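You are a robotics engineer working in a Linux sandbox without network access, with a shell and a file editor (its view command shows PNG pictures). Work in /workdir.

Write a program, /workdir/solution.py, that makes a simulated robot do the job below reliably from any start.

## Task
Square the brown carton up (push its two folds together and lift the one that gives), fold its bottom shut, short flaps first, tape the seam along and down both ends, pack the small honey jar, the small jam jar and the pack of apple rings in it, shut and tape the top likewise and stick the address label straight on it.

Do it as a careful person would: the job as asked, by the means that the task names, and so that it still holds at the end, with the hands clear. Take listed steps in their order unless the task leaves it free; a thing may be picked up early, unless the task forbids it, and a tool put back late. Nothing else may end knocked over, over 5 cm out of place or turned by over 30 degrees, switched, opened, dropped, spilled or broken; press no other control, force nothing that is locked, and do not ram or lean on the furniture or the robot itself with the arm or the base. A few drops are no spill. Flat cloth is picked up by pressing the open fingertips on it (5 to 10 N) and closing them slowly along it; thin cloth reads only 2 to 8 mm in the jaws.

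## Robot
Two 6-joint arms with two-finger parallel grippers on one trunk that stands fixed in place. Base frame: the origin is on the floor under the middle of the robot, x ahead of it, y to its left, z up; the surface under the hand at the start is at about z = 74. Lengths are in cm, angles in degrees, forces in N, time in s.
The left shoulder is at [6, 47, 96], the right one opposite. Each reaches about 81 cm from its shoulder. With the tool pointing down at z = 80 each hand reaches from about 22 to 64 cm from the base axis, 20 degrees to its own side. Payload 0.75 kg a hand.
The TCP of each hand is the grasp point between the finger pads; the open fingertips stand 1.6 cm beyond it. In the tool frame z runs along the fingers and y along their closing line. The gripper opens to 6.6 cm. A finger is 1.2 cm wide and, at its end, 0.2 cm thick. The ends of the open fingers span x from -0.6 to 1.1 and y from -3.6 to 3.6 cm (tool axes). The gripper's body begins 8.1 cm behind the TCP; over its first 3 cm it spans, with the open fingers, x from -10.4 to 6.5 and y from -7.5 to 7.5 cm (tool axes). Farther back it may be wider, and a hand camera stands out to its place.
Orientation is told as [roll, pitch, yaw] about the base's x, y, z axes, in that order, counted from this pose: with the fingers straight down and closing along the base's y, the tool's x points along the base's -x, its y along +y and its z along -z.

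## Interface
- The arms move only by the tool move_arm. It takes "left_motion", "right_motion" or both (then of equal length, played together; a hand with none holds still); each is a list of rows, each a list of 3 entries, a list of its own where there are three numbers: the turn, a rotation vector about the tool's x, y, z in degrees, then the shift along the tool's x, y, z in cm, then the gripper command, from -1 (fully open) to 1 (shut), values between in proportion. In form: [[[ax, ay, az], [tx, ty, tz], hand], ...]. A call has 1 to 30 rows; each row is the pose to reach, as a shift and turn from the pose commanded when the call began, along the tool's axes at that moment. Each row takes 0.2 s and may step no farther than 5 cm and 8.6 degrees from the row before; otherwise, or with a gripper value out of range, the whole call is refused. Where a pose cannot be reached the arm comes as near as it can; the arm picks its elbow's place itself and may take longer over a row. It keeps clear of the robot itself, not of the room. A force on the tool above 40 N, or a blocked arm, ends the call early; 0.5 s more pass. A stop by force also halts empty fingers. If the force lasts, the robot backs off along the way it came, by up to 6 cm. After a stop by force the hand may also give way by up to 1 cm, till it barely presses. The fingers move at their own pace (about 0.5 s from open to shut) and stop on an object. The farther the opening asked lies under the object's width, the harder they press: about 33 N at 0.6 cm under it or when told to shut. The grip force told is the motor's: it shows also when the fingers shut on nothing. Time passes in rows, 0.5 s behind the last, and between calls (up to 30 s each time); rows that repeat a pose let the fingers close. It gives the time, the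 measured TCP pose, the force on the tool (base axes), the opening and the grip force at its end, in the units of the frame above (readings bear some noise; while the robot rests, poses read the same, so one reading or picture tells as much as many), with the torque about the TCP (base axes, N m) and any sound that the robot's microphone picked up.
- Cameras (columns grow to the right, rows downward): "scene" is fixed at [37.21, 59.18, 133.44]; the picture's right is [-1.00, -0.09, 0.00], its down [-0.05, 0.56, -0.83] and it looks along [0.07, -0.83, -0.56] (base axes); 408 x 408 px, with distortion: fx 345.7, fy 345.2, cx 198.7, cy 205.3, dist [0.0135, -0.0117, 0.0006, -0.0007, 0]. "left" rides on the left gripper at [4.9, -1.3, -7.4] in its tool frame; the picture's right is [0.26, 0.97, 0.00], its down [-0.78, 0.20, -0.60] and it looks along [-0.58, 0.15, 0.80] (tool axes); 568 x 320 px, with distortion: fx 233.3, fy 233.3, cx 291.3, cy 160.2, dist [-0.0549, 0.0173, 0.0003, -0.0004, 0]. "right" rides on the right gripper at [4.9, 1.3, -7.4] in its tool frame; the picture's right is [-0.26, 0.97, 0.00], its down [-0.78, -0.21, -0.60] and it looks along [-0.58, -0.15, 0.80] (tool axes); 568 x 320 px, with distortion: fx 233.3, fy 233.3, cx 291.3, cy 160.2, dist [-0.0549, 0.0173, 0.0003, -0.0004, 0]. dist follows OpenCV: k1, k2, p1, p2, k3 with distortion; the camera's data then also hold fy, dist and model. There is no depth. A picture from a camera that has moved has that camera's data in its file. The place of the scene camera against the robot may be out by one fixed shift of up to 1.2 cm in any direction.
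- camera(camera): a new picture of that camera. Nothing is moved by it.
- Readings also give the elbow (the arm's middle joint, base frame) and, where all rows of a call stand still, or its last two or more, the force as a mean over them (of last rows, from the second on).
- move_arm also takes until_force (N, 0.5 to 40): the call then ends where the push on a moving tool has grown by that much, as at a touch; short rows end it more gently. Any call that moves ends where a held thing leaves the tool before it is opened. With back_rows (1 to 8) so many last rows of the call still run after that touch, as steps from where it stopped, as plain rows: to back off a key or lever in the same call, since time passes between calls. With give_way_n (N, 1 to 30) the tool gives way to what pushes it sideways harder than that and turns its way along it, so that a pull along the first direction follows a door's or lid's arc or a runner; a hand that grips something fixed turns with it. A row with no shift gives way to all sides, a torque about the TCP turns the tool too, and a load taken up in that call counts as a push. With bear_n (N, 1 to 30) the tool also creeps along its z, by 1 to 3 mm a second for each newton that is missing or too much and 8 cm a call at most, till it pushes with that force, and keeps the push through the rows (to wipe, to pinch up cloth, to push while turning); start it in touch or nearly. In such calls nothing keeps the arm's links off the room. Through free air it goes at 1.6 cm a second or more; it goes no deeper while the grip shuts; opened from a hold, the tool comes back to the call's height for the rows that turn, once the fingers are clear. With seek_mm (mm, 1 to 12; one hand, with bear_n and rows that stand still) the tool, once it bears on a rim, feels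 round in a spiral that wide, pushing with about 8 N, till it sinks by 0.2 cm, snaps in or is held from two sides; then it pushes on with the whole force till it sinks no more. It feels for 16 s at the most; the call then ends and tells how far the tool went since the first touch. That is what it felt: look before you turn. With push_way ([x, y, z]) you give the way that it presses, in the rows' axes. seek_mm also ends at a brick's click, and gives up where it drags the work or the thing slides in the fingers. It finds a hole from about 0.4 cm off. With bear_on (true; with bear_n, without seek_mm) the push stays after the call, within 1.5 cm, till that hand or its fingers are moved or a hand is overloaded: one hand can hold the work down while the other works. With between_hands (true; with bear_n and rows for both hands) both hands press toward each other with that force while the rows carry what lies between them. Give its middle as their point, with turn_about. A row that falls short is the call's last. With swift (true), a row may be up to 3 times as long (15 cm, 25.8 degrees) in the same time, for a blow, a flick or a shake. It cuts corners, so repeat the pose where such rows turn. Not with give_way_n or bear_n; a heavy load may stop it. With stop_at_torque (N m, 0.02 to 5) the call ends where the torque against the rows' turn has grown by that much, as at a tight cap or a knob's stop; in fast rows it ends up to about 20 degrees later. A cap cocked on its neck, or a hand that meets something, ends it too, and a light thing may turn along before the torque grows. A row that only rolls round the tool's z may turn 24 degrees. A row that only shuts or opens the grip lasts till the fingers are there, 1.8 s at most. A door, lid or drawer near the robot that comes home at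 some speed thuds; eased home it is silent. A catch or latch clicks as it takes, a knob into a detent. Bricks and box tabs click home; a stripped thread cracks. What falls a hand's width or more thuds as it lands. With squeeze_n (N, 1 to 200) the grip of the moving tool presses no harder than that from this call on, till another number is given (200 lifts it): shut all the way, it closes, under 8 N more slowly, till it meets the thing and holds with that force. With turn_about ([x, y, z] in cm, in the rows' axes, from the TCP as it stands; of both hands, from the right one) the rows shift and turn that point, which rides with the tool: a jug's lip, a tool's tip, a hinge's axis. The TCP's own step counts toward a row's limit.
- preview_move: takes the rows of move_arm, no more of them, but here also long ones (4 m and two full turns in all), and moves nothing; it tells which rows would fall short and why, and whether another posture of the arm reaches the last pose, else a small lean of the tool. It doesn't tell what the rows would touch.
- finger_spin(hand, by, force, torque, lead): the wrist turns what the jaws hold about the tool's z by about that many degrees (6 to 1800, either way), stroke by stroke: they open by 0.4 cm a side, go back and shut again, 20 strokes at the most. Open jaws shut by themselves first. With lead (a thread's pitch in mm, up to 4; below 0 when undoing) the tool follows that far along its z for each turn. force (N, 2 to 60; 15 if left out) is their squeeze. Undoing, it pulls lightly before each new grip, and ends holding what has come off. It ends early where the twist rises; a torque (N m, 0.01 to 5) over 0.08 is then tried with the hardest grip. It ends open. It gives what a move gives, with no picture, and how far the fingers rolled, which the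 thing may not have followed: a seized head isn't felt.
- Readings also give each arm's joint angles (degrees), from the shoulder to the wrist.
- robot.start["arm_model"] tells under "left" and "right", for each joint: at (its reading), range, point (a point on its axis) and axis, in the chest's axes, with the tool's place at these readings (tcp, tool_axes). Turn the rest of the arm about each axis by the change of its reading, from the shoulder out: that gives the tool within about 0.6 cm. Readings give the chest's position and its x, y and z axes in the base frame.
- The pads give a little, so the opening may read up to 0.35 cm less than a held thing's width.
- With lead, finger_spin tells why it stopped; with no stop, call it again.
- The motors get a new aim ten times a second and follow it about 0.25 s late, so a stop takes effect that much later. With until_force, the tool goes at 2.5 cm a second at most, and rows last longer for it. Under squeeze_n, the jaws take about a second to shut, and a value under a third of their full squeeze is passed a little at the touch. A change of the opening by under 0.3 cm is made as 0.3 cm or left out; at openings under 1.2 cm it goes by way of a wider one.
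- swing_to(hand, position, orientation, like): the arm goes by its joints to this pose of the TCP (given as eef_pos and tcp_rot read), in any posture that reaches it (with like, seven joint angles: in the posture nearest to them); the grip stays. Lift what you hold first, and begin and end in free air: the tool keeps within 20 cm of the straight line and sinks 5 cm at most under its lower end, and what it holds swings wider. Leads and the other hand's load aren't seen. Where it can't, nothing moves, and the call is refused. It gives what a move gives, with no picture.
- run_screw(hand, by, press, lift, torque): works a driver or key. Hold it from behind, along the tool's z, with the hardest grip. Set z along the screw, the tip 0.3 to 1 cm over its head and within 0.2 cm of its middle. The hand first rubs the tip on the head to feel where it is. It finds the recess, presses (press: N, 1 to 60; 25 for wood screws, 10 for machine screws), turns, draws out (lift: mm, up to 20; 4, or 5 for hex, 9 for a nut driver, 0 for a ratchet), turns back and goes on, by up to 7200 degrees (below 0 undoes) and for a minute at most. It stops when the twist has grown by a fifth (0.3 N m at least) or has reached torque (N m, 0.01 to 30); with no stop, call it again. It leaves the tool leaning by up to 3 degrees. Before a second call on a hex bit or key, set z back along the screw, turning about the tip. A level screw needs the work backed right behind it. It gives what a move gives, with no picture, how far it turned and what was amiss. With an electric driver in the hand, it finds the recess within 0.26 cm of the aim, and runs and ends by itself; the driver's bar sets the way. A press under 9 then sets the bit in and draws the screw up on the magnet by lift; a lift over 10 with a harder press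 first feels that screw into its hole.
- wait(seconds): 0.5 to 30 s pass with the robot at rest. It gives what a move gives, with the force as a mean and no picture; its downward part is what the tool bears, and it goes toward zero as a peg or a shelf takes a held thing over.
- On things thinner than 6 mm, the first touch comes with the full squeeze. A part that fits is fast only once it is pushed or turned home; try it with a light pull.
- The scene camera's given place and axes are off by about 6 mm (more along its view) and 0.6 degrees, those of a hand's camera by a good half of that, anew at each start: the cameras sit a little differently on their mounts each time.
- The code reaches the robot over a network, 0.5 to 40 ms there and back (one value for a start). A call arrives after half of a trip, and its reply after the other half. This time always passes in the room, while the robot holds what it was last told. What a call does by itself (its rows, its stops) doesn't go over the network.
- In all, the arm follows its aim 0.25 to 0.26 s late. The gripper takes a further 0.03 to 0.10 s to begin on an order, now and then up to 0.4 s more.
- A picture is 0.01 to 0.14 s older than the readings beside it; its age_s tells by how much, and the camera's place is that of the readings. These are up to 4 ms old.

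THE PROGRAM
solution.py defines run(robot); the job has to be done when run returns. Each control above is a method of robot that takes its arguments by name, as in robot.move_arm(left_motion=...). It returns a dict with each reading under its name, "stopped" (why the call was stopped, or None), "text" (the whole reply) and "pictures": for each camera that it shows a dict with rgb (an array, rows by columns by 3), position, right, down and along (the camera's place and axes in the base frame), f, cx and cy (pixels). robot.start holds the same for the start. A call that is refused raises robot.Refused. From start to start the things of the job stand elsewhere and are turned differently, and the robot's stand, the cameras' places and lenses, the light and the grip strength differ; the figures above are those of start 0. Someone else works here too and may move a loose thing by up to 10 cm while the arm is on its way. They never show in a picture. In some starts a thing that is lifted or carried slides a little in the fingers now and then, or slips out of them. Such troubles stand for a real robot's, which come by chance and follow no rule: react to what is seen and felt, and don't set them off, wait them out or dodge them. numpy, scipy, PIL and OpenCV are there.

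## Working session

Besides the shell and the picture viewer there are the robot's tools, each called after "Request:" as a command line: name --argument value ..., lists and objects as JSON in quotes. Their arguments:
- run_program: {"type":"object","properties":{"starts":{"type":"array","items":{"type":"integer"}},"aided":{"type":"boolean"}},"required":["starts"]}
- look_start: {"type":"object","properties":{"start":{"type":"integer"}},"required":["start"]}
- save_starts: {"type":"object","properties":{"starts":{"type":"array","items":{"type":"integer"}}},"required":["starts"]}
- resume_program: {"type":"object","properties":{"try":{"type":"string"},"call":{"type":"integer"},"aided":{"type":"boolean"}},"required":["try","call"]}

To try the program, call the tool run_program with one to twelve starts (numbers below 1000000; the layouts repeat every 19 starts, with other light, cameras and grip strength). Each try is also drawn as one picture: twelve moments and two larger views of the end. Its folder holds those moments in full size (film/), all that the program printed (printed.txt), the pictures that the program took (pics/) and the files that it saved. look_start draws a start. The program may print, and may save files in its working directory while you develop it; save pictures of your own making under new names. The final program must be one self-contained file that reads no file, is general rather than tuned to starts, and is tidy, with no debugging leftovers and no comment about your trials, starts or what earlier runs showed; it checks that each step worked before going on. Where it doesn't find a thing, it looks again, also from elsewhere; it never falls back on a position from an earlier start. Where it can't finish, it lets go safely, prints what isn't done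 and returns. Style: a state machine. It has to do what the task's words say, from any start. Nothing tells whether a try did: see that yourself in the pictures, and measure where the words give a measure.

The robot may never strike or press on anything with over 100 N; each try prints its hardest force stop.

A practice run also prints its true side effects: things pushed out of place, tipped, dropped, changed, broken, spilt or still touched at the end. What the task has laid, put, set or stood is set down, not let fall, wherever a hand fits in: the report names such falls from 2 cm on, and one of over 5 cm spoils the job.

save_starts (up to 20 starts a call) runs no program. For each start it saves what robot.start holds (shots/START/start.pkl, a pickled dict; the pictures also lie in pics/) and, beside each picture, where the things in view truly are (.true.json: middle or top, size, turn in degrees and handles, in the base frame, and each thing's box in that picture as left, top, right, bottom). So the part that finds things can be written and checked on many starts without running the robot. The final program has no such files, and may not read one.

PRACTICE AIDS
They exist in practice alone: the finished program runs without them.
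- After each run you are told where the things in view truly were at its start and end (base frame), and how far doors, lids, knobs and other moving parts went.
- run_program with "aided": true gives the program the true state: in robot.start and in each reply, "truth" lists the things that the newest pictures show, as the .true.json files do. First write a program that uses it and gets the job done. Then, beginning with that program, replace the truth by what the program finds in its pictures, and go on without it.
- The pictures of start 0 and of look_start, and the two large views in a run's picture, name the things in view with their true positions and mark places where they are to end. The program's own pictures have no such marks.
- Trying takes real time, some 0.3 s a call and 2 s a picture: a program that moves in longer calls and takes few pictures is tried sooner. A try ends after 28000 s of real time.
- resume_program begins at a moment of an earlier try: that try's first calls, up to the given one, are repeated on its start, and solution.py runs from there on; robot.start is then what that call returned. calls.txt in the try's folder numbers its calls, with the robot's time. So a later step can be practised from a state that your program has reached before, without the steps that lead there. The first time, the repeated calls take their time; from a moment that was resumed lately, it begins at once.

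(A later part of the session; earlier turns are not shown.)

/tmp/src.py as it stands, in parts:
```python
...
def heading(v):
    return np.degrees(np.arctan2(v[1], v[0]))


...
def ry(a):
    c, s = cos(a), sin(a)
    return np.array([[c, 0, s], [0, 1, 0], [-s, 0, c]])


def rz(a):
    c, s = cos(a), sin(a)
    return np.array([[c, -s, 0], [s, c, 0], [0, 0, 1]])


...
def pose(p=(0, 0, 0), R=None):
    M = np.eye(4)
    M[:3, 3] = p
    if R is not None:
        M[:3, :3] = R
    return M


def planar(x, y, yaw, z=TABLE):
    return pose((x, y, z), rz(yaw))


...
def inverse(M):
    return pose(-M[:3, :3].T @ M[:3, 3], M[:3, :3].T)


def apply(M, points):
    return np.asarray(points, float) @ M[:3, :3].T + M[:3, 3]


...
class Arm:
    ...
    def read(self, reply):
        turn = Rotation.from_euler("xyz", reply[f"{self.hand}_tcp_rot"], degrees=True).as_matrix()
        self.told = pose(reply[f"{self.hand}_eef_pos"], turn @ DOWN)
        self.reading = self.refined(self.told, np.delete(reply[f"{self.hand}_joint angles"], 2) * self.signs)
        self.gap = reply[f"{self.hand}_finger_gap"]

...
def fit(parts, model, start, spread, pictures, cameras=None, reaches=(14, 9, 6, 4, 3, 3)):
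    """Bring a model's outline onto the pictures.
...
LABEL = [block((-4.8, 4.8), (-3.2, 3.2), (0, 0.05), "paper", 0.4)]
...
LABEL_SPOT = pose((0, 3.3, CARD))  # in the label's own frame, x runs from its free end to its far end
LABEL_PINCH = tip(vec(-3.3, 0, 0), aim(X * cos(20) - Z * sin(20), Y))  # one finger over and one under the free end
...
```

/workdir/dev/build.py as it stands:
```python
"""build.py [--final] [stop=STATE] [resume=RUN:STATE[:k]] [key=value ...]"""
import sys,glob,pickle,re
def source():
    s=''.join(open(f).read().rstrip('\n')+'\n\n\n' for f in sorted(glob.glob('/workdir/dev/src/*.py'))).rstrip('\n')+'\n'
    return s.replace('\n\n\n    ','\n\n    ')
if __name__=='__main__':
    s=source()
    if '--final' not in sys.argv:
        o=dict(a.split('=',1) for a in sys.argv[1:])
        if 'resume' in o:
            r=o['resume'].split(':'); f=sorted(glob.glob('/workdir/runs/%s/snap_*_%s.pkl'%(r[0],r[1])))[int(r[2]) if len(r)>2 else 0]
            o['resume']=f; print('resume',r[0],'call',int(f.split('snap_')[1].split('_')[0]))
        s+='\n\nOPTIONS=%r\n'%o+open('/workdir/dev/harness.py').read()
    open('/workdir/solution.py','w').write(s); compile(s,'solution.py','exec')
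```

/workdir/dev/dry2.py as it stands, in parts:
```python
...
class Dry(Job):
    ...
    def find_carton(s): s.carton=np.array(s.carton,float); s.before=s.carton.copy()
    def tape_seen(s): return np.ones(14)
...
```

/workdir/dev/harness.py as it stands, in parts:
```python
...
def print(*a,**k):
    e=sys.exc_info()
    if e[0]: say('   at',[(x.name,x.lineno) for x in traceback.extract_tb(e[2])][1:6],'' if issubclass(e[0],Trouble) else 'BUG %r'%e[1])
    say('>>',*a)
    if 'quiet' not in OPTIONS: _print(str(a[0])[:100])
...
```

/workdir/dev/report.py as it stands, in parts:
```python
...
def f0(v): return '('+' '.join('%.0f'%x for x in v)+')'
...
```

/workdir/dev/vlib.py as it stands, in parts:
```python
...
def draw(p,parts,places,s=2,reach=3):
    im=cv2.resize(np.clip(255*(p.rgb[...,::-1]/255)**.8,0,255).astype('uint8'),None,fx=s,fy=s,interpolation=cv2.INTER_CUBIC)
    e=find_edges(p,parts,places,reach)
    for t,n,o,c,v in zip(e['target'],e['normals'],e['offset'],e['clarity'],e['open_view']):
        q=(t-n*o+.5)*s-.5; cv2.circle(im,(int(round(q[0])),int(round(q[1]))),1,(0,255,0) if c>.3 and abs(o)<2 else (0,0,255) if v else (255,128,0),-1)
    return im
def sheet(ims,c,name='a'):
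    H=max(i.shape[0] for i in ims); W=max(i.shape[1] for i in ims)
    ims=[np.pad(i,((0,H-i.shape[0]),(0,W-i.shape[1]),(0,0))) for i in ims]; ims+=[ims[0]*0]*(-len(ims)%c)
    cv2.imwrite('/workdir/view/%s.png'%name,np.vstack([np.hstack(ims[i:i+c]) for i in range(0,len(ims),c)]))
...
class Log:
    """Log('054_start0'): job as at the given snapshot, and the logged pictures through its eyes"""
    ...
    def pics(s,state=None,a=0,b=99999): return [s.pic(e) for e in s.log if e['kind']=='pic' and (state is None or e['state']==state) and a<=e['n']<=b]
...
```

```bash
cd /workdir; cat > /tmp/t.py <<'E'
exec(open('/workdir/dev/vlib.py').read())
for st,k,a,b in(('turn_over',0,337,341),('label',0,614,618),('take_gun',1,568,570)):
    lg=Log('065_start18',st,k); job=lg.job; job.pictures=lg.pics(None,a,b); print(f0(100*job.tape_seen()))
    P=job.pictures
    for p in P: job.pictures=[p]; print('  ',p.eye,f0(100*job.tape_seen()))
lg=Log('065_start18','done'); job=lg.job
ims=[]
for a in (670,):
    P=lg.pics(None,a,a+4); job.look=lambda: [P[0],P[2]]
    pinch = job.arms["left"].tool @ inverse(LABEL_PINCH) @ pose(-3.3 * X)
    model=lambda seat: [pinch @ pose((*seat[:2], 0), rz(seat[2]) @ ry(seat[3])) @ pose(3.3 * X)]
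    for Q in([P[0],P[2]],P):
        x,sd,sup=fit(LABEL,model,(0,0,0,30),(0.7,0.7,6,8),Q,reaches=(9,6,4,3,3)); print(x,sd,sup.tolist())
    for p in P:
        t=[t for t in p.truth if t['name']=='address label']
        if t: print(apply(inverse(pinch)@job.dev_T,t[0]['centre']),t[0]['yaw']-heading(pinch[:,0]),t[0]['size'])
        ims.append(draw(p,LABEL,model(x),2)[:640,200:1000] if p.eye!='scene' else draw(p,LABEL,model(x),2)[100:740,:800])
job.pictures=lg.pics(None,738,742); job.look=lambda: job.pictures; job.find_carton(); print(job.carton)
x,sd,sup=fit(LABEL, lambda place: [job.frame @ LABEL_SPOT @ planar(*place, 0)], (0, 0, 0), (2, 2, 8), job.pictures); print(x,sd,sup.tolist())
ims.append(draw(job.pictures[1],LABEL,[job.frame @ LABEL_SPOT @ planar(*x, 0)],2)[:640,200:1000])
sheet([cv2.resize(i,None,fx=.7,fy=.7) for i in ims],2)
E
python3 /tmp/t.py
```

```text
(2 63 62 59 56 53 50 46 43 41 38 44 17 11)
   scene (0 0 62 58 54 53 46 44 41 36 31 24 17 11)
   left (2 63 62 59 56 52 50 46 43 41 38 44 0 0)
   right (0 0 54 45 41 32 22 10 5 15 26 29 16 2)
(19 27 63 61 57 56 52 49 44 42 38 35 15 12)
   scene (0 0 59 59 53 52 47 46 41 34 28 23 15 12)
   left (19 27 63 61 57 56 52 49 44 42 38 35 0 0)
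   right (0 0 51 43 38 28 18 7 5 16 25 28 13 1)
(0 0 13 5 2 1 1 0 2 2 1 1 1 3)
   scene (0 0 13 2 2 1 1 0 2 2 1 1 1 1)
   right (0 0 0 5 1 0 0 0 1 1 1 1 1 3)
[ 0.25  0.02  0.29 27.84] [0.05 0.06 0.99 1.71] [[151, 160], [152, 160]]
[ 0.27  0.01  0.71 29.47] [0.05 0.03 0.59 0.28] [[151, 160], [43, 79], [153, 160]]
[ 2.82  0.05 -1.68] -89.1538330402897 [6.4, 9.6, 0.0]
[ 2.83 -0.09 -1.58] -89.1538330402897 [6.4, 9.6, 0.0]
[ 2.83 -0.09 -1.58] -89.1538330402897 [6.4, 9.6, 0.0]
[ 37.31 -14.84 -45.53  83.78  89.77  96.14  90.    88.8   89.68]
[ 0.35 -0.08  0.13] [0.06 0.04 0.79] [[158, 160], [107, 160], [160, 160]]
```

Request:
run_program --starts '[1,2,4,6,7,9,10,11,13,15,16,17]' --aided true

```text
start 1: the program ran to its end; ended at 410 s after 293 calls; force stops 1, the hardest at 42 N; side effects: parcel board was pushed out of place; picture: runs/066_start1/film.png
truly, at the start (base frame, cm): brown carton middle [49.2, -13.9, 74.2], turned -112.0 degrees; small honey jar middle [34.6, 4.4, 78.2], turned -168.0 degrees; brown carton inside top [45.3, -12.3, 81.3], turned -112.0 degrees; small jam jar middle [33.1, 11.5, 78.2], turned -168.0 degrees; pack of apple rings middle [31.5, 18.7, 78.3], turned -168.0 degrees; address label middle [53.9, 9.0, 81.5], turned -63.0 degrees; farm goods board middle [33.1, 11.5, 74.4], turned -168.0 degrees; brown carton front bottom flap middle [41.5, -10.7, 74.2], turned to 0.0 degrees (shut 90.0, open 0.0); brown carton left bottom flap middle [43.0, -8.1, 74.8], turned to 0.0 degrees (shut 90.0, open 0.0); brown carton back bottom flap middle [36.2, -23.7, 75.1], turned to 0.0 degrees (shut 90.0, open 0.0); label feeder middle [57.0, 10.6, 77.7], turned -63.0 degrees; brown carton right bottom flap middle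 [35.4, -26.6, 74.4], turned to -0.0 degrees (shut 90.0, open 0.0); brown carton left wall middle [50.4, -11.1, 74.8], turned to 2.0 degrees (shut 90.0, open 0.0); brown carton back wall middle [43.9, -26.8, 75.1], turned to 178.0 degrees (shut 90.0, open 0.0); brown carton right wall middle [42.8, -29.6, 74.4], turned to 2.0 degrees (shut 90.0, open 0.0); brown carton left top flap middle [57.8, -14.1, 74.8], turned to 0.0 degrees (shut 90.0, open 0.0)
truly, at the end (base frame, cm): brown carton middle [31.5, -3.5, 74.3], turned -56.0 degrees; small honey jar middle [32.0, 12.5, 78.2], turned -158.0 degrees; brown carton inside top [28.1, -5.9, 81.4], turned -56.0 degrees; small jam jar middle [29.3, 19.3, 78.2], turned -158.0 degrees; pack of apple rings middle [26.5, 26.1, 78.3], turned -158.0 degrees; address label middle [53.9, 9.0, 81.5], turned -63.0 degrees; brown carton left top flap middle [35.9, 4.2, 78.0], turned to -0.0 degrees (shut 90.0, open 0.0); label feeder middle [57.0, 10.6, 77.7], turned -63.0 degrees; brown carton left wall middle [29.3, -0.3, 78.0], turned to 28.2 degrees (shut 90.0, open 0.0); farm goods board middle [29.3, 19.3, 74.4], turned -158.0 degrees; brown carton front top flap middle [38.5, 1.2, 74.3], turned to 0.7 degrees (shut 90.0, open 0.0); brown carton back top flap middle [45.4, -9.0, 81.1], turned to 0.2 degrees (shut 90.0, open 0.0); red tape gun middle [44.2, -46.4, 76.9], turned 2.0 degrees; brown carton back wall middle [38.5, -13.7, 81.2], turned to 151.8 degrees (shut 90.0, open 0.0); brown carton left bottom flap middle [22.7, -4.8, 78.0], turned to 0.2 degrees (shut 90.0, open 0.0); brown carton right top flap middle [47.3, -12.4, 77.5], turned to 0.8 degrees (shut 90.0, open 0.0)
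truly, parts that move: brown carton front bottom flap turns from 90 (shut) to 0 (open) degrees: 0 at the start, 0 to 1 on the way, 0.9 at the end; brown carton left bottom flap turns from 90 (shut) to 0 (open) degrees: 0 at the start, 0 to 0.2 on the way, 0.2 at the end; brown carton back bottom flap turns from 90 (shut) to 0 (open) degrees: 0 at the start, -1.3 to 0 on the way, -1.1 at the end; brown carton right bottom flap turns from 90 (shut) to 0 (open) degrees: -0 at the start, -0 to 2.3 on the way, 1.3 at the end; brown carton left wall turns from 90 (shut) to 0 (open) degrees: 2 at the start, 2 to 98.8 on the way, 28.2 at the end; brown carton back wall turns from 90 (shut) to 0 (open) degrees: 178 at the start, 81.2 to 178 on the way, 151.8 at the end; brown carton right wall turns from 90 (shut) to 0 (open) degrees: 2 at the start, 2 to 28.2 on the way, 28.2 at the end; brown carton left top flap turns from 90 (shut) to 0 (open) degrees: 0 at the start, -1.5 to 0 on the way, -0 at the end

start 2: the program ran to its end; ended at 293 s after 249 calls; force stops 1, the hardest at 42 N; side effects: none; picture: runs/066_start2/film.png
truly, at the start (base frame, cm): small honey jar middle [46.8, 2.5, 78.2], turned -99.0 degrees; brown carton inside top [46.1, -19.0, 81.3], turned -117.0 degrees; small jam jar middle [39.6, 3.7, 78.2], turned -99.0 degrees; pack of apple rings middle [32.3, 4.8, 78.3], turned -99.0 degrees; address label middle [56.6, -0.7, 81.5], turned -88.0 degrees; brown carton back bottom flap middle [35.9, -29.5, 75.1], turned to 0.0 degrees (shut 90.0, open 0.0); brown carton right bottom flap middle [34.9, -32.4, 74.4], turned to -0.0 degrees (shut 90.0, open 0.0); brown carton back wall middle [43.4, -33.4, 75.1], turned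 to 178.0 degrees (shut 90.0, open 0.0); brown carton front bottom flap middle [42.4, -17.1, 74.2], turned to 0.0 degrees (shut 90.0, open 0.0); farm goods board middle [39.6, 3.7, 74.4], turned -99.0 degrees; brown carton left bottom flap middle [44.1, -14.6, 74.8], turned to 0.0 degrees (shut 90.0, open 0.0); brown carton right wall middle [42.0, -36.1, 74.4], turned to 2.0 degrees (shut 90.0, open 0.0); brown carton left wall middle [51.2, -18.3, 74.8], turned to 2.0 degrees (shut 90.0, open 0.0); brown carton back top flap middle [50.8, -37.2, 75.1], turned to 0.0 degrees (shut 90.0, open 0.0); brown carton right top flap middle [49.1, -39.7, 74.4], turned to -0.0 degrees (shut 90.0, open 0.0); brown carton front top flap middle [57.2, -24.8, 74.2], turned to 0.0 degrees (shut 90.0, open 0.0)
truly, at the end (base frame, cm): brown carton middle [38.5, -19.2, 74.2], turned -50.0 degrees; small honey jar middle [46.8, 2.5, 78.2], turned -99.0 degrees; small jam jar middle [39.6, 3.7, 78.2], turned -99.0 degrees; pack of apple rings middle [32.3, 4.8, 78.3], turned -99.0 degrees; address label middle [56.6, -0.7, 81.5], turned -88.0 degrees; brown carton left top flap middle [38.5, -6.6, 81.4], turned to 0.0 degrees (shut 90.0, open 0.0); farm goods board middle [39.6, 3.7, 74.4], turned -99.0 degrees; brown carton back top flap middle [45.6, -14.6, 88.5], turned to 0.0 degrees (shut 90.0, open 0.0); label feeder middle [60.1, -0.6, 77.7], turned -88.0 degrees; brown carton left wall middle [32.3, -11.7, 81.4], turned to 85.6 degrees (shut 90.0, open 0.0); brown carton back bottom flap middle [32.7, -25.3, 88.5], turned to 0.0 degrees (shut 90.0, open 0.0); brown carton back wall middle [39.1, -20.0, 88.5], turned to 94.4 degrees (shut 90.0, open 0.0); brown carton right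 bottom flap middle [39.1, -32.5, 81.3], turned to -0.0 degrees (shut 90.0, open 0.0); brown carton right wall middle [45.3, -27.4, 81.3], turned to 85.6 degrees (shut 90.0, open 0.0); brown carton front top flap middle [45.0, -13.8, 74.2], turned to 0.1 degrees (shut 90.0, open 0.0); brown carton left bottom flap middle [26.2, -16.8, 81.4], turned to 0.0 degrees (shut 90.0, open 0.0)
truly, parts that move: brown carton back bottom flap turns from 90 (shut) to 0 (open) degrees: 0 at the start, 0 to 0 on the way, 0 at the end; brown carton right bottom flap turns from 90 (shut) to 0 (open) degrees: -0 at the start, -0 to -0 on the way, -0 at the end; brown carton back wall turns from 90 (shut) to 0 (open) degrees: 178 at the start, 45 to 178 on the way, 94.4 at the end; brown carton front bottom flap turns from 90 (shut) to 0 (open) degrees: 0 at the start, 0 to 0.1 on the way, 0.1 at the end; brown carton left bottom flap turns from 90 (shut) to 0 (open) degrees: 0 at the start, 0 to 0 on the way, 0 at the end; brown carton right wall turns from 90 (shut) to 0 (open) degrees: 2 at the start, 2 to 85.6 on the way, 85.6 at the end; brown carton left wall turns from 90 (shut) to 0 (open) degrees: 2 at the start, 2 to 135 on the way, 85.6 at the end; brown carton back top flap turns from 90 (shut) to 0 (open) degrees: 0 at the start, 0 to 0 on the way, 0 at the end

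start 4: the program ran to its end; ended at 347 s after 246 calls; force stops 8, the hardest at 63 N; side effects: none; picture: runs/066_start4/film.png
truly, at the start (base frame, cm): brown carton middle [46.0, -5.7, 74.2], turned -80.0 degrees; small honey jar middle [41.3, 23.2, 78.2], turned 1.0 degrees; brown carton inside top [41.8, -6.4, 81.3], turned -80.0 degrees; small jam jar middle [41.4, 15.9, 78.2], turned 1.0 degrees; pack of apple rings middle [41.5, 8.5, 78.3], turned 1.0 degrees; address label middle [52.6, 16.1, 81.5], turned -87.0 degrees; brown carton front bottom flap middle [37.7, -7.1, 74.2], turned to 0.0 degrees (shut 90.0, open 0.0); brown carton left bottom flap middle [37.6, -4.1, 74.8], turned to 0.0 degrees (shut 90.0, open 0.0); brown carton back bottom flap middle [40.0, -20.9, 75.1], turned to 0.0 degrees (shut 90.0, open 0.0); brown carton left wall middle [45.5, -2.8, 74.8], turned to 2.0 degrees (shut 90.0, open 0.0); brown carton back wall middle [48.3, -19.5, 75.1], turned to 178.0 degrees (shut 90.0, open 0.0); brown carton left top flap middle [53.3, -1.4, 74.8], turned to 0.0 degrees (shut 90.0, open 0.0); brown carton front top flap middle [54.2, -4.3, 74.2], turned to 0.0 degrees (shut 90.0, open 0.0); brown carton back top flap middle [56.6, -18.1, 75.1], turned to 0.0 degrees (shut 90.0, open 0.0); red tape gun middle [42.4, -37.7, 76.9], turned 19.0 degrees; farm goods board middle [41.4, 15.9, 74.4], turned 1.0 degrees
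truly, at the end (base frame, cm): brown carton middle [40.1, -19.0, 74.2], turned -73.0 degrees; small honey jar middle [41.3, 23.2, 78.2], turned 1.0 degrees; brown carton inside top [36.1, -20.2, 81.3], turned -73.0 degrees; small jam jar middle [41.4, 15.9, 78.2], turned 1.0 degrees; pack of apple rings middle [41.5, 8.5, 78.3], turned 1.0 degrees; address label middle [52.6, 16.1, 81.5], turned -87.0 degrees; red tape gun middle [42.4, -49.8, 76.9], turned 11.0 degrees; brown carton back bottom flap middle [36.2, -34.8, 75.1], turned to 0.0 degrees (shut 90.0, open 0.0); farm goods board middle [41.4, 15.9, 74.4], turned 1.0 degrees; brown carton back wall middle [44.2, -32.4, 75.1], turned to 178.0 degrees (shut 90.0, open 0.0); label feeder middle [56.1, 16.3, 77.7], turned -87.0 degrees; brown carton back top flap middle [52.2, -29.9, 75.1], turned to 0.0 degrees (shut 90.0, open 0.0); brown carton front bottom flap middle [32.1, -21.4, 74.2], turned to 0.0 degrees (shut 90.0, open 0.0); brown carton left bottom flap middle [31.6, -18.4, 74.8], turned to 0.0 degrees (shut 90.0, open 0.0); brown carton left wall middle [39.2, -16.1, 74.8], turned to 2.0 degrees (shut 90.0, open 0.0); brown carton front top flap middle [48.1, -16.5, 74.2], turned to 0.0 degrees (shut 90.0, open 0.0)
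truly, parts that move: brown carton front bottom flap turns from 90 (shut) to 0 (open) degrees: 0 at the start, 0 to 0 on the way, 0 at the end; brown carton left bottom flap turns from 90 (shut) to 0 (open) degrees: 0 at the start, 0 to 0 on the way, 0 at the end; brown carton back bottom flap turns from 90 (shut) to 0 (open) degrees: 0 at the start, 0 to 0 on the way, 0 at the end; brown carton left wall turns from 90 (shut) to 0 (open) degrees: 2 at the start, 2 to 2 on the way, 2 at the end; brown carton back wall turns from 90 (shut) to 0 (open) degrees: 178 at the start, 178 to 178 on the way, 178 at the end; brown carton left top flap turns from 90 (shut) to 0 (open) degrees: 0 at the start, 0 to 0 on the way, 0 at the end; brown carton front top flap turns from 90 (shut) to 0 (open) degrees: 0 at the start, 0 to 0 on the way, 0 at the end; brown carton back top flap turns from 90 (shut) to 0 (open) degrees: 0 at the start, 0 to 0 on the way, 0 at the end

start 6: the program ran to its end; ended at 885 s after 617 calls; force stops 0; side effects: none; picture: runs/066_start6/film.png
truly, at the start (base frame, cm): brown carton middle [45.3, -9.0, 74.2], turned -98.0 degrees; small honey jar middle [30.5, 24.0, 78.2], turned 7.0 degrees; brown carton inside top [41.1, -8.5, 81.3], turned -98.0 degrees; small jam jar middle [31.4, 16.7, 78.2], turned 7.0 degrees; pack of apple rings middle [32.3, 9.4, 78.3], turned 7.0 degrees; address label middle [57.7, 14.6, 81.5], turned -74.0 degrees; brown carton back bottom flap middle [35.1, -21.8, 75.1], turned to 0.0 degrees (shut 90.0, open 0.0); brown carton back wall middle [43.4, -22.9, 75.1], turned to 178.0 degrees (shut 90.0, open 0.0); brown carton front bottom flap middle [37.0, -7.9, 74.2], turned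 to 0.0 degrees (shut 90.0, open 0.0); brown carton left bottom flap middle [37.8, -5.0, 74.8], turned to 0.0 degrees (shut 90.0, open 0.0); brown carton left wall middle [45.7, -6.0, 74.8], turned to 2.0 degrees (shut 90.0, open 0.0); brown carton back top flap middle [51.7, -24.0, 75.1], turned to 0.0 degrees (shut 90.0, open 0.0); brown carton front top flap middle [53.6, -10.1, 74.2], turned to 0.0 degrees (shut 90.0, open 0.0); brown carton left top flap middle [53.6, -7.1, 74.8], turned to 0.0 degrees (shut 90.0, open 0.0); farm goods board middle [31.4, 16.7, 74.4], turned 7.0 degrees; red tape gun middle [43.6, -43.8, 76.9], turned 6.0 degrees
truly, at the end (base frame, cm): brown carton middle [35.4, -21.7, 85.9], turned -51.0 degrees; small honey jar middle [30.5, 24.0, 78.2], turned 7.0 degrees; small jam jar middle [31.4, 16.7, 78.2], turned 7.0 degrees; pack of apple rings middle [32.3, 9.4, 78.3], turned 7.0 degrees; address label middle [57.7, 14.6, 81.5], turned -74.0 degrees; brown carton right bottom flap middle [45.2, -22.4, 90.5], turned to 87.3 degrees (shut 90.0, open 0.0); brown carton front bottom flap middle [37.6, -19.9, 92.9], turned to 51.9 degrees (shut 90.0, open 0.0); brown carton right wall middle [47.4, -25.2, 85.9], turned to 89.4 degrees (shut 90.0, open 0.0); brown carton back bottom flap middle [44.4, -14.6, 92.9], turned to 52.0 degrees (shut 90.0, open 0.0); red tape gun middle [36.7, -32.1, 76.7], turned -34.0 degrees; brown carton right top flap middle [47.4, -25.2, 77.9], turned to 0.2 degrees (shut 90.0, open 0.0); brown carton left bottom flap middle [36.8, -12.1, 90.5], turned to 87.3 degrees (shut 90.0, open 0.0); brown carton back wall middle [46.6, -12.8, 85.9], turned to 90.6 degrees (shut 90.0, open 0.0); brown carton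 front top flap middle [35.4, -21.7, 77.5], turned to 0.1 degrees (shut 90.0, open 0.0); brown carton left wall middle [34.6, -9.3, 85.9], turned to 89.4 degrees (shut 90.0, open 0.0); brown carton back top flap middle [46.6, -12.9, 77.5], turned to 1.4 degrees (shut 90.0, open 0.0)
truly, parts that move: brown carton back bottom flap turns from 90 (shut) to 0 (open) degrees: 0 at the start, -1.5 to 90.3 on the way, 52 at the end; brown carton back wall turns from 90 (shut) to 0 (open) degrees: 178 at the start, 45 to 178 on the way, 90.6 at the end; brown carton front bottom flap turns from 90 (shut) to 0 (open) degrees: 0 at the start, 0 to 90.4 on the way, 51.9 at the end; brown carton left bottom flap turns from 90 (shut) to 0 (open) degrees: 0 at the start, -0.1 to 101.7 on the way, 87.3 at the end; brown carton left wall turns from 90 (shut) to 0 (open) degrees: 2 at the start, 2 to 135 on the way, 89.4 at the end; brown carton back top flap turns from 90 (shut) to 0 (open) degrees: 0 at the start, 0 to 3.2 on the way, 1.4 at the end; brown carton front top flap turns from 90 (shut) to 0 (open) degrees: 0 at the start, -0.7 to 1.7 on the way, 0.1 at the end; brown carton left top flap turns from 90 (shut) to 0 (open) degrees: 0 at the start, 0 to 0 on the way, -0 at the end

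start 7: the program ran to its end; ended at 306 s after 255 calls; force stops 3, the hardest at 40 N; side effects: none; picture: runs/066_start7/film.png
truly, at the start (base frame, cm): brown carton middle [50.6, -15.6, 74.2], turned -70.0 degrees; small honey jar middle [45.4, 9.5, 78.2], turned -89.0 degrees; brown carton inside top [46.7, -17.1, 81.3], turned -70.0 degrees; small jam jar middle [38.1, 9.4, 78.2], turned -89.0 degrees; pack of apple rings middle [30.7, 9.3, 78.3], turned -89.0 degrees; address label middle [57.6, 8.6, 81.5], turned -89.0 degrees; brown carton left bottom flap middle [42.1, -15.6, 74.8], turned to 0.0 degrees (shut 90.0, open 0.0); brown carton front bottom flap middle [42.8, -18.5, 74.2], turned to 0.0 degrees (shut 90.0, open 0.0); brown carton left wall middle [49.6, -12.8, 74.8], turned to 2.0 degrees (shut 90.0, open 0.0); brown carton back bottom flap middle [47.6, -31.6, 75.1], turned to 0.0 degrees (shut 90.0, open 0.0); farm goods board middle [38.1, 9.4, 74.4], turned -89.0 degrees; brown carton back wall middle [55.5, -28.7, 75.1], turned to 178.0 degrees (shut 90.0, open 0.0); brown carton left top flap middle [57.1, -10.0, 74.8], turned to 0.0 degrees (shut 90.0, open 0.0); brown carton front top flap middle [58.5, -12.7, 74.2], turned to 0.0 degrees (shut 90.0, open 0.0); brown carton back top flap middle [63.3, -25.8, 75.1], turned to 0.0 degrees (shut 90.0, open 0.0); label feeder middle [61.1, 8.6, 77.7], turned -89.0 degrees
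truly, at the end (base frame, cm): brown carton middle [48.1, -22.2, 74.2], turned -71.0 degrees; small honey jar middle [45.4, 9.5, 78.2], turned -89.0 degrees; small jam jar middle [38.1, 9.4, 78.2], turned -89.0 degrees; pack of apple rings middle [30.7, 9.3, 78.3], turned -89.0 degrees; address label middle [57.6, 8.6, 81.5], turned -89.0 degrees; brown carton back bottom flap middle [40.3, -25.5, 88.5], turned to 0.0 degrees (shut 90.0, open 0.0); brown carton right bottom flap middle [43.9, -34.7, 81.3], turned to -0.0 degrees (shut 90.0, open 0.0); brown carton back wall middle [48.3, -22.8, 88.5], turned to 92.4 degrees (shut 90.0, open 0.0); brown carton right wall middle [51.5, -32.1, 81.4], turned to 87.6 degrees (shut 90.0, open 0.0); brown carton back top flap middle [56.2, -20.1, 88.5], turned to 0.0 degrees (shut 90.0, open 0.0); brown carton right top flap middle [59.0, -29.6, 81.3], turned to -0.0 degrees (shut 90.0, open 0.0); red tape gun middle [43.3, -55.2, 76.9], turned 9.0 degrees; brown carton left bottom flap middle [37.3, -15.4, 81.4], turned to 0.0 degrees (shut 90.0, open 0.0); brown carton front bottom flap middle [40.2, -24.9, 74.2], turned to 0.9 degrees (shut 90.0, open 0.0); brown carton left wall middle [44.9, -12.9, 81.4], turned to 87.6 degrees (shut 90.0, open 0.0); brown carton left top flap middle [52.5, -10.3, 81.4], turned to 0.0 degrees (shut 90.0, open 0.0)
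truly, parts that move: brown carton left bottom flap turns from 90 (shut) to 0 (open) degrees: 0 at the start, 0 to 0 on the way, 0 at the end; brown carton front bottom flap turns from 90 (shut) to 0 (open) degrees: 0 at the start, 0 to 0.9 on the way, 0.9 at the end; brown carton left wall turns from 90 (shut) to 0 (open) degrees: 2 at the start, 2 to 135 on the way, 87.6 at the end; brown carton back bottom flap turns from 90 (shut) to 0 (open) degrees: 0 at the start, 0 to 0 on the way, 0 at the end; brown carton back wall turns from 90 (shut) to 0 (open) degrees: 178 at the start, 45 to 178 on the way, 92.4 at the end; brown carton left top flap turns from 90 (shut) to 0 (open) degrees: 0 at the start, 0 to 0 on the way, 0 at the end; brown carton front top flap turns from 90 (shut) to 0 (open) degrees: 0 at the start, 0 to 0.2 on the way, 0.2 at the end; brown carton back top flap turns from 90 (shut) to 0 (open) degrees: 0 at the start, 0 to 0 on the way, 0 at the end

start 9: the program ran to its end; ended at 611 s after 448 calls; force stops 1, the hardest at 41 N; side effects: none; picture: runs/066_start9/film.png
truly, at the start (base frame, cm): brown carton middle [44.7, -21.6, 74.2], turned -103.0 degrees; small honey jar middle [46.3, 4.3, 78.2], turned -87.0 degrees; brown carton inside top [40.6, -20.7, 81.3], turned -103.0 degrees; small jam jar middle [39.0, 3.9, 78.2], turned -87.0 degrees; pack of apple rings middle [31.7, 3.6, 78.3], turned -87.0 degrees; address label middle [57.9, 2.1, 81.5], turned -116.0 degrees; brown carton back wall middle [41.7, -35.2, 75.1], turned to 178.0 degrees (shut 90.0, open 0.0); brown carton back bottom flap middle [33.5, -33.4, 75.1], turned to 0.0 degrees (shut 90.0, open 0.0); brown carton back top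 flap middle [49.8, -37.1, 75.1], turned to 0.0 degrees (shut 90.0, open 0.0); brown carton front bottom flap middle [36.5, -19.7, 74.2], turned to 0.0 degrees (shut 90.0, open 0.0); brown carton left wall middle [45.4, -18.7, 74.8], turned to 2.0 degrees (shut 90.0, open 0.0); brown carton left bottom flap middle [37.6, -16.9, 74.8], turned to 0.0 degrees (shut 90.0, open 0.0); farm goods board middle [39.0, 3.9, 74.4], turned -87.0 degrees; brown carton front top flap middle [52.9, -23.4, 74.2], turned to 0.0 degrees (shut 90.0, open 0.0); brown carton left top flap middle [53.2, -20.4, 74.8], turned to 0.0 degrees (shut 90.0, open 0.0); red tape gun middle [45.7, -53.5, 76.9], turned -5.0 degrees
truly, at the end (base frame, cm): brown carton middle [28.7, -16.3, 85.9], turned -47.0 degrees; small honey jar middle [46.2, 4.7, 78.2], turned -91.0 degrees; brown carton inside top [34.0, -11.4, 90.1], turned -47.0 degrees; small jam jar middle [38.9, 4.7, 78.2], turned -90.0 degrees; pack of apple rings middle [31.5, 4.8, 78.3], turned -90.0 degrees; address label middle [57.9, 2.1, 81.5], turned -116.0 degrees; brown carton right bottom flap middle [40.5, -18.4, 93.6], turned to 21.7 degrees (shut 90.0, open 0.0); brown carton right wall middle [41.3, -19.4, 85.9], turned to 84.3 degrees (shut 90.0, open 0.0); brown carton front bottom flap middle [28.7, -16.3, 94.3], turned to -0.0 degrees (shut 90.0, open 0.0); red tape gun middle [45.7, -53.5, 76.9], turned -5.0 degrees; brown carton right top flap middle [41.3, -19.4, 77.9], turned to 0.0 degrees (shut 90.0, open 0.0); brown carton back bottom flap middle [40.2, -7.5, 94.3], turned to -1.5 degrees (shut 90.0, open 0.0); brown carton back wall middle [40.2, -7.6, 85.9], turned to 95.7 degrees (shut 90.0, open 0.0);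 brown carton front top flap middle [28.7, -16.2, 77.5], turned to 0.5 degrees (shut 90.0, open 0.0); brown carton left bottom flap middle [27.6, -4.4, 93.9], turned to -0.0 degrees (shut 90.0, open 0.0); brown carton back top flap middle [40.1, -7.6, 77.5], turned to 0.9 degrees (shut 90.0, open 0.0)
truly, parts that move: brown carton back wall turns from 90 (shut) to 0 (open) degrees: 178 at the start, 45 to 178 on the way, 95.7 at the end; brown carton back bottom flap turns from 90 (shut) to 0 (open) degrees: 0 at the start, -3.1 to 0.7 on the way, -1.5 at the end; brown carton back top flap turns from 90 (shut) to 0 (open) degrees: 0 at the start, 0 to 1.1 on the way, 0.9 at the end; brown carton front bottom flap turns from 90 (shut) to 0 (open) degrees: 0 at the start, -0.4 to 0.1 on the way, -0 at the end; brown carton left wall turns from 90 (shut) to 0 (open) degrees: 2 at the start, 2 to 135 on the way, 84.3 at the end; brown carton left bottom flap turns from 90 (shut) to 0 (open) degrees: 0 at the start, 0 to 0 on the way, -0 at the end; brown carton front top flap turns from 90 (shut) to 0 (open) degrees: 0 at the start, -0.8 to 1.1 on the way, 0.5 at the end; brown carton left top flap turns from 90 (shut) to 0 (open) degrees: 0 at the start, 0 to 1.8 on the way, 1.4 at the end

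start 10: the program ran to its end; ended at 623 s after 458 calls; force stops 0; side effects: none; picture: runs/066_start10/film.png
truly, at the start (base frame, cm): small honey jar middle [37.1, 23.2, 78.2], turned -23.0 degrees; brown carton inside top [47.3, -4.1, 81.3], turned -94.0 degrees; small jam jar middle [34.2, 16.5, 78.2], turned -23.0 degrees; pack of apple rings middle [31.3, 9.7, 78.3], turned -23.0 degrees; address label middle [53.9, 15.6, 81.5], turned -79.0 degrees; brown carton back bottom flap middle [42.3, -17.8, 75.1], turned to 0.0 degrees (shut 90.0, open 0.0); brown carton front bottom flap middle [43.1, -3.8, 74.2], turned to 0.0 degrees (shut 90.0, open 0.0); brown carton left bottom flap middle [43.7, -0.8, 74.8], turned to 0.0 degrees (shut 90.0, open 0.0); farm goods board middle [34.2, 16.5, 74.4], turned -23.0 degrees; brown carton back wall middle [50.6, -18.3, 75.1], turned to 178.0 degrees (shut 90.0, open 0.0); brown carton left wall middle [51.7, -1.3, 74.8], turned to 2.0 degrees (shut 90.0, open 0.0); label feeder middle [57.3, 16.3, 77.7], turned -79.0 degrees; brown carton left top flap middle [59.7, -1.8, 74.8], turned to 0.0 degrees (shut 90.0, open 0.0); brown carton back top flap middle [59.0, -18.8, 75.1], turned to 0.0 degrees (shut 90.0, open 0.0); brown carton front top flap middle [59.9, -4.9, 74.2], turned to 0.0 degrees (shut 90.0, open 0.0); red tape gun middle [43.1, -37.4, 76.9], turned 10.0 degrees
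truly, at the end (base frame, cm): brown carton middle [30.1, -16.6, 85.9], turned -49.0 degrees; small honey jar middle [37.1, 23.2, 78.2], turned -23.0 degrees; brown carton inside top [35.5, -11.9, 90.1], turned -49.0 degrees; small jam jar middle [34.2, 16.5, 78.2], turned -23.0 degrees; pack of apple rings middle [31.3, 9.7, 78.3], turned -23.0 degrees; address label middle [53.9, 15.6, 81.5], turned -79.0 degrees; brown carton right bottom flap middle [41.6, -18.7, 93.5], turned to 28.4 degrees (shut 90.0, open 0.0); brown carton right wall middle [42.6, -20.1, 85.9], turned to 84.5 degrees (shut 90.0, open 0.0); brown carton front bottom flap middle [30.1, -16.6, 94.3], turned to 0.1 degrees (shut 90.0, open 0.0); red tape gun middle [42.9, -37.8, 76.9], turned 9.0 degrees; brown carton back bottom flap middle [41.8, -8.1, 94.3], turned to -1.4 degrees (shut 90.0, open 0.0); brown carton right top flap middle [42.6, -20.1, 77.9], turned to -0.0 degrees (shut 90.0, open 0.0); brown carton left bottom flap middle [29.2, -4.8, 93.9], turned to -0.0 degrees (shut 90.0, open 0.0); brown carton back wall middle [41.7, -8.2, 85.9], turned to 95.5 degrees (shut 90.0, open 0.0); brown carton front top flap middle [30.1, -16.7, 77.5], turned to -0.1 degrees (shut 90.0, open 0.0); brown carton left wall middle [29.2, -4.8, 85.9], turned to 84.5 degrees (shut 90.0, open 0.0)
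truly, parts that move: brown carton back bottom flap turns from 90 (shut) to 0 (open) degrees: 0 at the start, -2.8 to 0.6 on the way, -1.4 at the end; brown carton front bottom flap turns from 90 (shut) to 0 (open) degrees: 0 at the start, -0.6 to 0.4 on the way, 0.1 at the end; brown carton left bottom flap turns from 90 (shut) to 0 (open) degrees: 0 at the start, 0 to 0 on the way, -0 at the end; brown carton back wall turns from 90 (shut) to 0 (open) degrees: 178 at the start, 45 to 178 on the way, 95.5 at the end; brown carton left wall turns from 90 (shut) to 0 (open) degrees: 2 at the start, 2 to 135 on the way, 84.5 at the end; brown carton left top flap turns from 90 (shut) to 0 (open) degrees: 0 at the start, 0 to 0 on the way, 0 at the end; brown carton back top flap turns from 90 (shut) to 0 (open) degrees: 0 at the start, 0 to 4.3 on the way, 1.5 at the end; brown carton front top flap turns from 90 (shut) to 0 (open) degrees: 0 at the start, -3.1 to 1.5 on the way, -0.1 at the end

start 11: the program ran to its end; ended at 355 s after 276 calls; force stops 0; side effects: none; picture: runs/066_start11/film.png
truly, at the start (base frame, cm): small honey jar middle [44.8, 21.6, 78.2], turned -119.0 degrees; brown carton inside top [46.0, 0.0, 81.3], turned -99.0 degrees; small jam jar middle [38.4, 25.1, 78.2], turned -119.0 degrees; pack of apple rings middle [31.9, 28.7, 78.3], turned -119.0 degrees; address label middle [57.1, 20.6, 81.5], turned -75.0 degrees; farm goods board middle [38.4, 25.1, 74.4], turned -119.0 degrees; brown carton back bottom flap middle [39.8, -13.3, 75.1], turned to 0.0 degrees (shut 90.0, open 0.0); brown carton front bottom flap middle [41.9, 0.6, 74.2], turned to 0.0 degrees (shut 90.0, open 0.0); brown carton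 left bottom flap middle [42.7, 3.5, 74.8], turned to 0.0 degrees (shut 90.0, open 0.0); brown carton right bottom flap middle [39.8, -16.3, 74.4], turned to -0.0 degrees (shut 90.0, open 0.0); brown carton back wall middle [48.1, -14.5, 75.1], turned to 178.0 degrees (shut 90.0, open 0.0); label feeder middle [60.5, 21.5, 77.7], turned -75.0 degrees; brown carton left wall middle [50.6, 2.3, 74.8], turned to 2.0 degrees (shut 90.0, open 0.0); brown carton right wall middle [47.7, -17.5, 74.4], turned to 2.0 degrees (shut 90.0, open 0.0); brown carton back top flap middle [56.4, -15.7, 75.1], turned to 0.0 degrees (shut 90.0, open 0.0); brown carton left top flap middle [58.5, 1.1, 74.8], turned to 0.0 degrees (shut 90.0, open 0.0)
truly, at the end (base frame, cm): small honey jar middle [44.8, 21.6, 78.2], turned -119.0 degrees; small jam jar middle [38.4, 25.1, 78.2], turned -119.0 degrees; pack of apple rings middle [31.9, 28.7, 78.3], turned -119.0 degrees; address label middle [57.1, 20.6, 81.5], turned -75.0 degrees; brown carton left wall middle [44.0, 2.9, 81.4], turned to 84.6 degrees (shut 90.0, open 0.0); brown carton left bottom flap middle [36.0, 3.5, 81.4], turned to 0.1 degrees (shut 90.0, open 0.0); brown carton back wall middle [43.1, -7.9, 88.5], turned to 95.4 degrees (shut 90.0, open 0.0); brown carton back bottom flap middle [34.7, -7.2, 88.5], turned to 0.0 degrees (shut 90.0, open 0.0); brown carton left top flap middle [51.9, 2.2, 81.4], turned to 0.1 degrees (shut 90.0, open 0.0); brown carton back top flap middle [51.4, -8.6, 88.5], turned to 0.0 degrees (shut 90.0, open 0.0); farm goods board middle [38.4, 25.1, 74.4], turned -119.0 degrees; label feeder middle [60.5, 21.5, 77.7], turned -75.0 degrees; brown carton front bottom flap middle [34.8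, -5.9, 74.2], turned to 0.3 degrees (shut 90.0, open 0.0); brown carton front top flap middle [51.5, -7.3, 74.2], turned to 0.0 degrees (shut 90.0, open 0.0); brown carton right wall middle [42.3, -17.4, 81.3], turned to 84.6 degrees (shut 90.0, open 0.0); brown carton right bottom flap middle [34.3, -16.7, 81.3], turned to 0.2 degrees (shut 90.0, open 0.0)
truly, parts that move: brown carton back bottom flap turns from 90 (shut) to 0 (open) degrees: 0 at the start, 0 to 0 on the way, 0 at the end; brown carton front bottom flap turns from 90 (shut) to 0 (open) degrees: 0 at the start, 0 to 0.3 on the way, 0.3 at the end; brown carton left bottom flap turns from 90 (shut) to 0 (open) degrees: 0 at the start, 0 to 0.1 on the way, 0.1 at the end; brown carton right bottom flap turns from 90 (shut) to 0 (open) degrees: -0 at the start, -0 to 0.2 on the way, 0.2 at the end; brown carton back wall turns from 90 (shut) to 0 (open) degrees: 178 at the start, 45 to 178 on the way, 95.4 at the end; brown carton left wall turns from 90 (shut) to 0 (open) degrees: 2 at the start, 2 to 135 on the way, 84.6 at the end; brown carton right wall turns from 90 (shut) to 0 (open) degrees: 2 at the start, 2 to 135 on the way, 84.6 at the end; brown carton back top flap turns from 90 (shut) to 0 (open) degrees: 0 at the start, 0 to 0 on the way, 0 at the end

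start 13: the program ran to its end; ended at 303 s after 242 calls; force stops 0; side effects: none; picture: runs/066_start13/film.png
truly, at the start (base frame, cm): brown carton middle [44.7, -8.0, 74.2], turned -107.0 degrees; small honey jar middle [31.6, 25.7, 78.2], turned 45.0 degrees; brown carton inside top [40.7, -6.8, 81.3], turned -107.0 degrees; small jam jar middle [36.8, 20.5, 78.2], turned 45.0 degrees; pack of apple rings middle [42.0, 15.3, 78.3], turned 45.0 degrees; address label middle [57.9, 17.6, 81.5], turned -91.0 degrees; brown carton left bottom flap middle [37.9, -2.8, 74.8], turned to 0.0 degrees (shut 90.0, open 0.0); brown carton front bottom flap middle [36.7, -5.5, 74.2], turned to 0.0 degrees (shut 90.0, open 0.0); farm goods board middle [36.8, 20.5, 74.4], turned 45.0 degrees; brown carton left wall middle [45.6, -5.1, 74.8], turned to 2.0 degrees (shut 90.0, open 0.0); brown carton back bottom flap middle [32.6, -18.9, 75.1], turned to 0.0 degrees (shut 90.0, open 0.0); brown carton back wall middle [40.6, -21.4, 75.1], turned to 178.0 degrees (shut 90.0, open 0.0); brown carton left top flap middle [53.2, -7.4, 74.8], turned to 0.0 degrees (shut 90.0, open 0.0); brown carton front top flap middle [52.7, -10.4, 74.2], turned to 0.0 degrees (shut 90.0, open 0.0); brown carton back top flap middle [48.6, -23.8, 75.1], turned to 0.0 degrees (shut 90.0, open 0.0); label feeder middle [61.4, 17.5, 77.7], turned -91.0 degrees
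truly, at the end (base frame, cm): brown carton middle [43.3, -15.0, 74.2], turned -105.0 degrees; small honey jar middle [31.6, 25.7, 78.2], turned 45.0 degrees; small jam jar middle [36.8, 20.5, 78.2], turned 45.0 degrees; pack of apple rings middle [42.0, 15.3, 78.3], turned 45.0 degrees; address label middle [57.9, 17.6, 81.5], turned -91.0 degrees; brown carton right top flap middle [48.2, -27.3, 81.3], turned to -0.0 degrees (shut 90.0, open 0.0); brown carton right wall middle [40.5, -25.2, 81.3], turned to 86.4 degrees (shut 90.0, open 0.0); red tape gun middle [45.8, -41.6, 76.9], turned 18.0 degrees; brown carton back top flap middle [51.1, -18.0, 88.5], turned to 0.0 degrees (shut 90.0, open 0.0); brown carton back wall middle [43.0, -15.8, 88.5], turned to 93.6 degrees (shut 90.0, open 0.0); brown carton right bottom flap middle [32.8, -23.2, 81.3], turned to -0.0 degrees (shut 90.0, open 0.0); brown carton back bottom flap middle [35.0, -13.6, 88.5], turned to 0.1 degrees (shut 90.0, open 0.0); brown carton left bottom flap middle [38.1, -3.5, 81.4], turned to 0.0 degrees (shut 90.0, open 0.0); brown carton left wall middle [45.8, -5.6, 81.4], turned to 86.4 degrees (shut 90.0, open 0.0); farm goods board middle [36.8, 20.5, 74.4], turned 45.0 degrees; label feeder middle [61.4, 17.5, 77.7], turned -91.0 degrees
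truly, parts that move: brown carton left bottom flap turns from 90 (shut) to 0 (open) degrees: 0 at the start, 0 to 0 on the way, 0 at the end; brown carton front bottom flap turns from 90 (shut) to 0 (open) degrees: 0 at the start, 0 to 0.3 on the way, 0.3 at the end; brown carton left wall turns from 90 (shut) to 0 (open) degrees: 2 at the start, 2 to 135 on the way, 86.4 at the end; brown carton back bottom flap turns from 90 (shut) to 0 (open) degrees: 0 at the start, 0 to 0.1 on the way, 0.1 at the end; brown carton back wall turns from 90 (shut) to 0 (open) degrees: 178 at the start, 45 to 178 on the way, 93.6 at the end; brown carton left top flap turns from 90 (shut) to 0 (open) degrees: 0 at the start, 0 to 0 on the way, 0 at the end; brown carton front top flap turns from 90 (shut) to 0 (open) degrees: 0 at the start, 0 to 0.1 on the way, 0.1 at the end; brown carton back top flap turns from 90 (shut) to 0 (open) degrees: 0 at the start, 0 to 0 on the way, 0 at the end

start 15: the program ran to its end; ended at 420 s after 301 calls; force stops 8, the hardest at 40 N; side effects: none; picture: runs/066_start15/film.png
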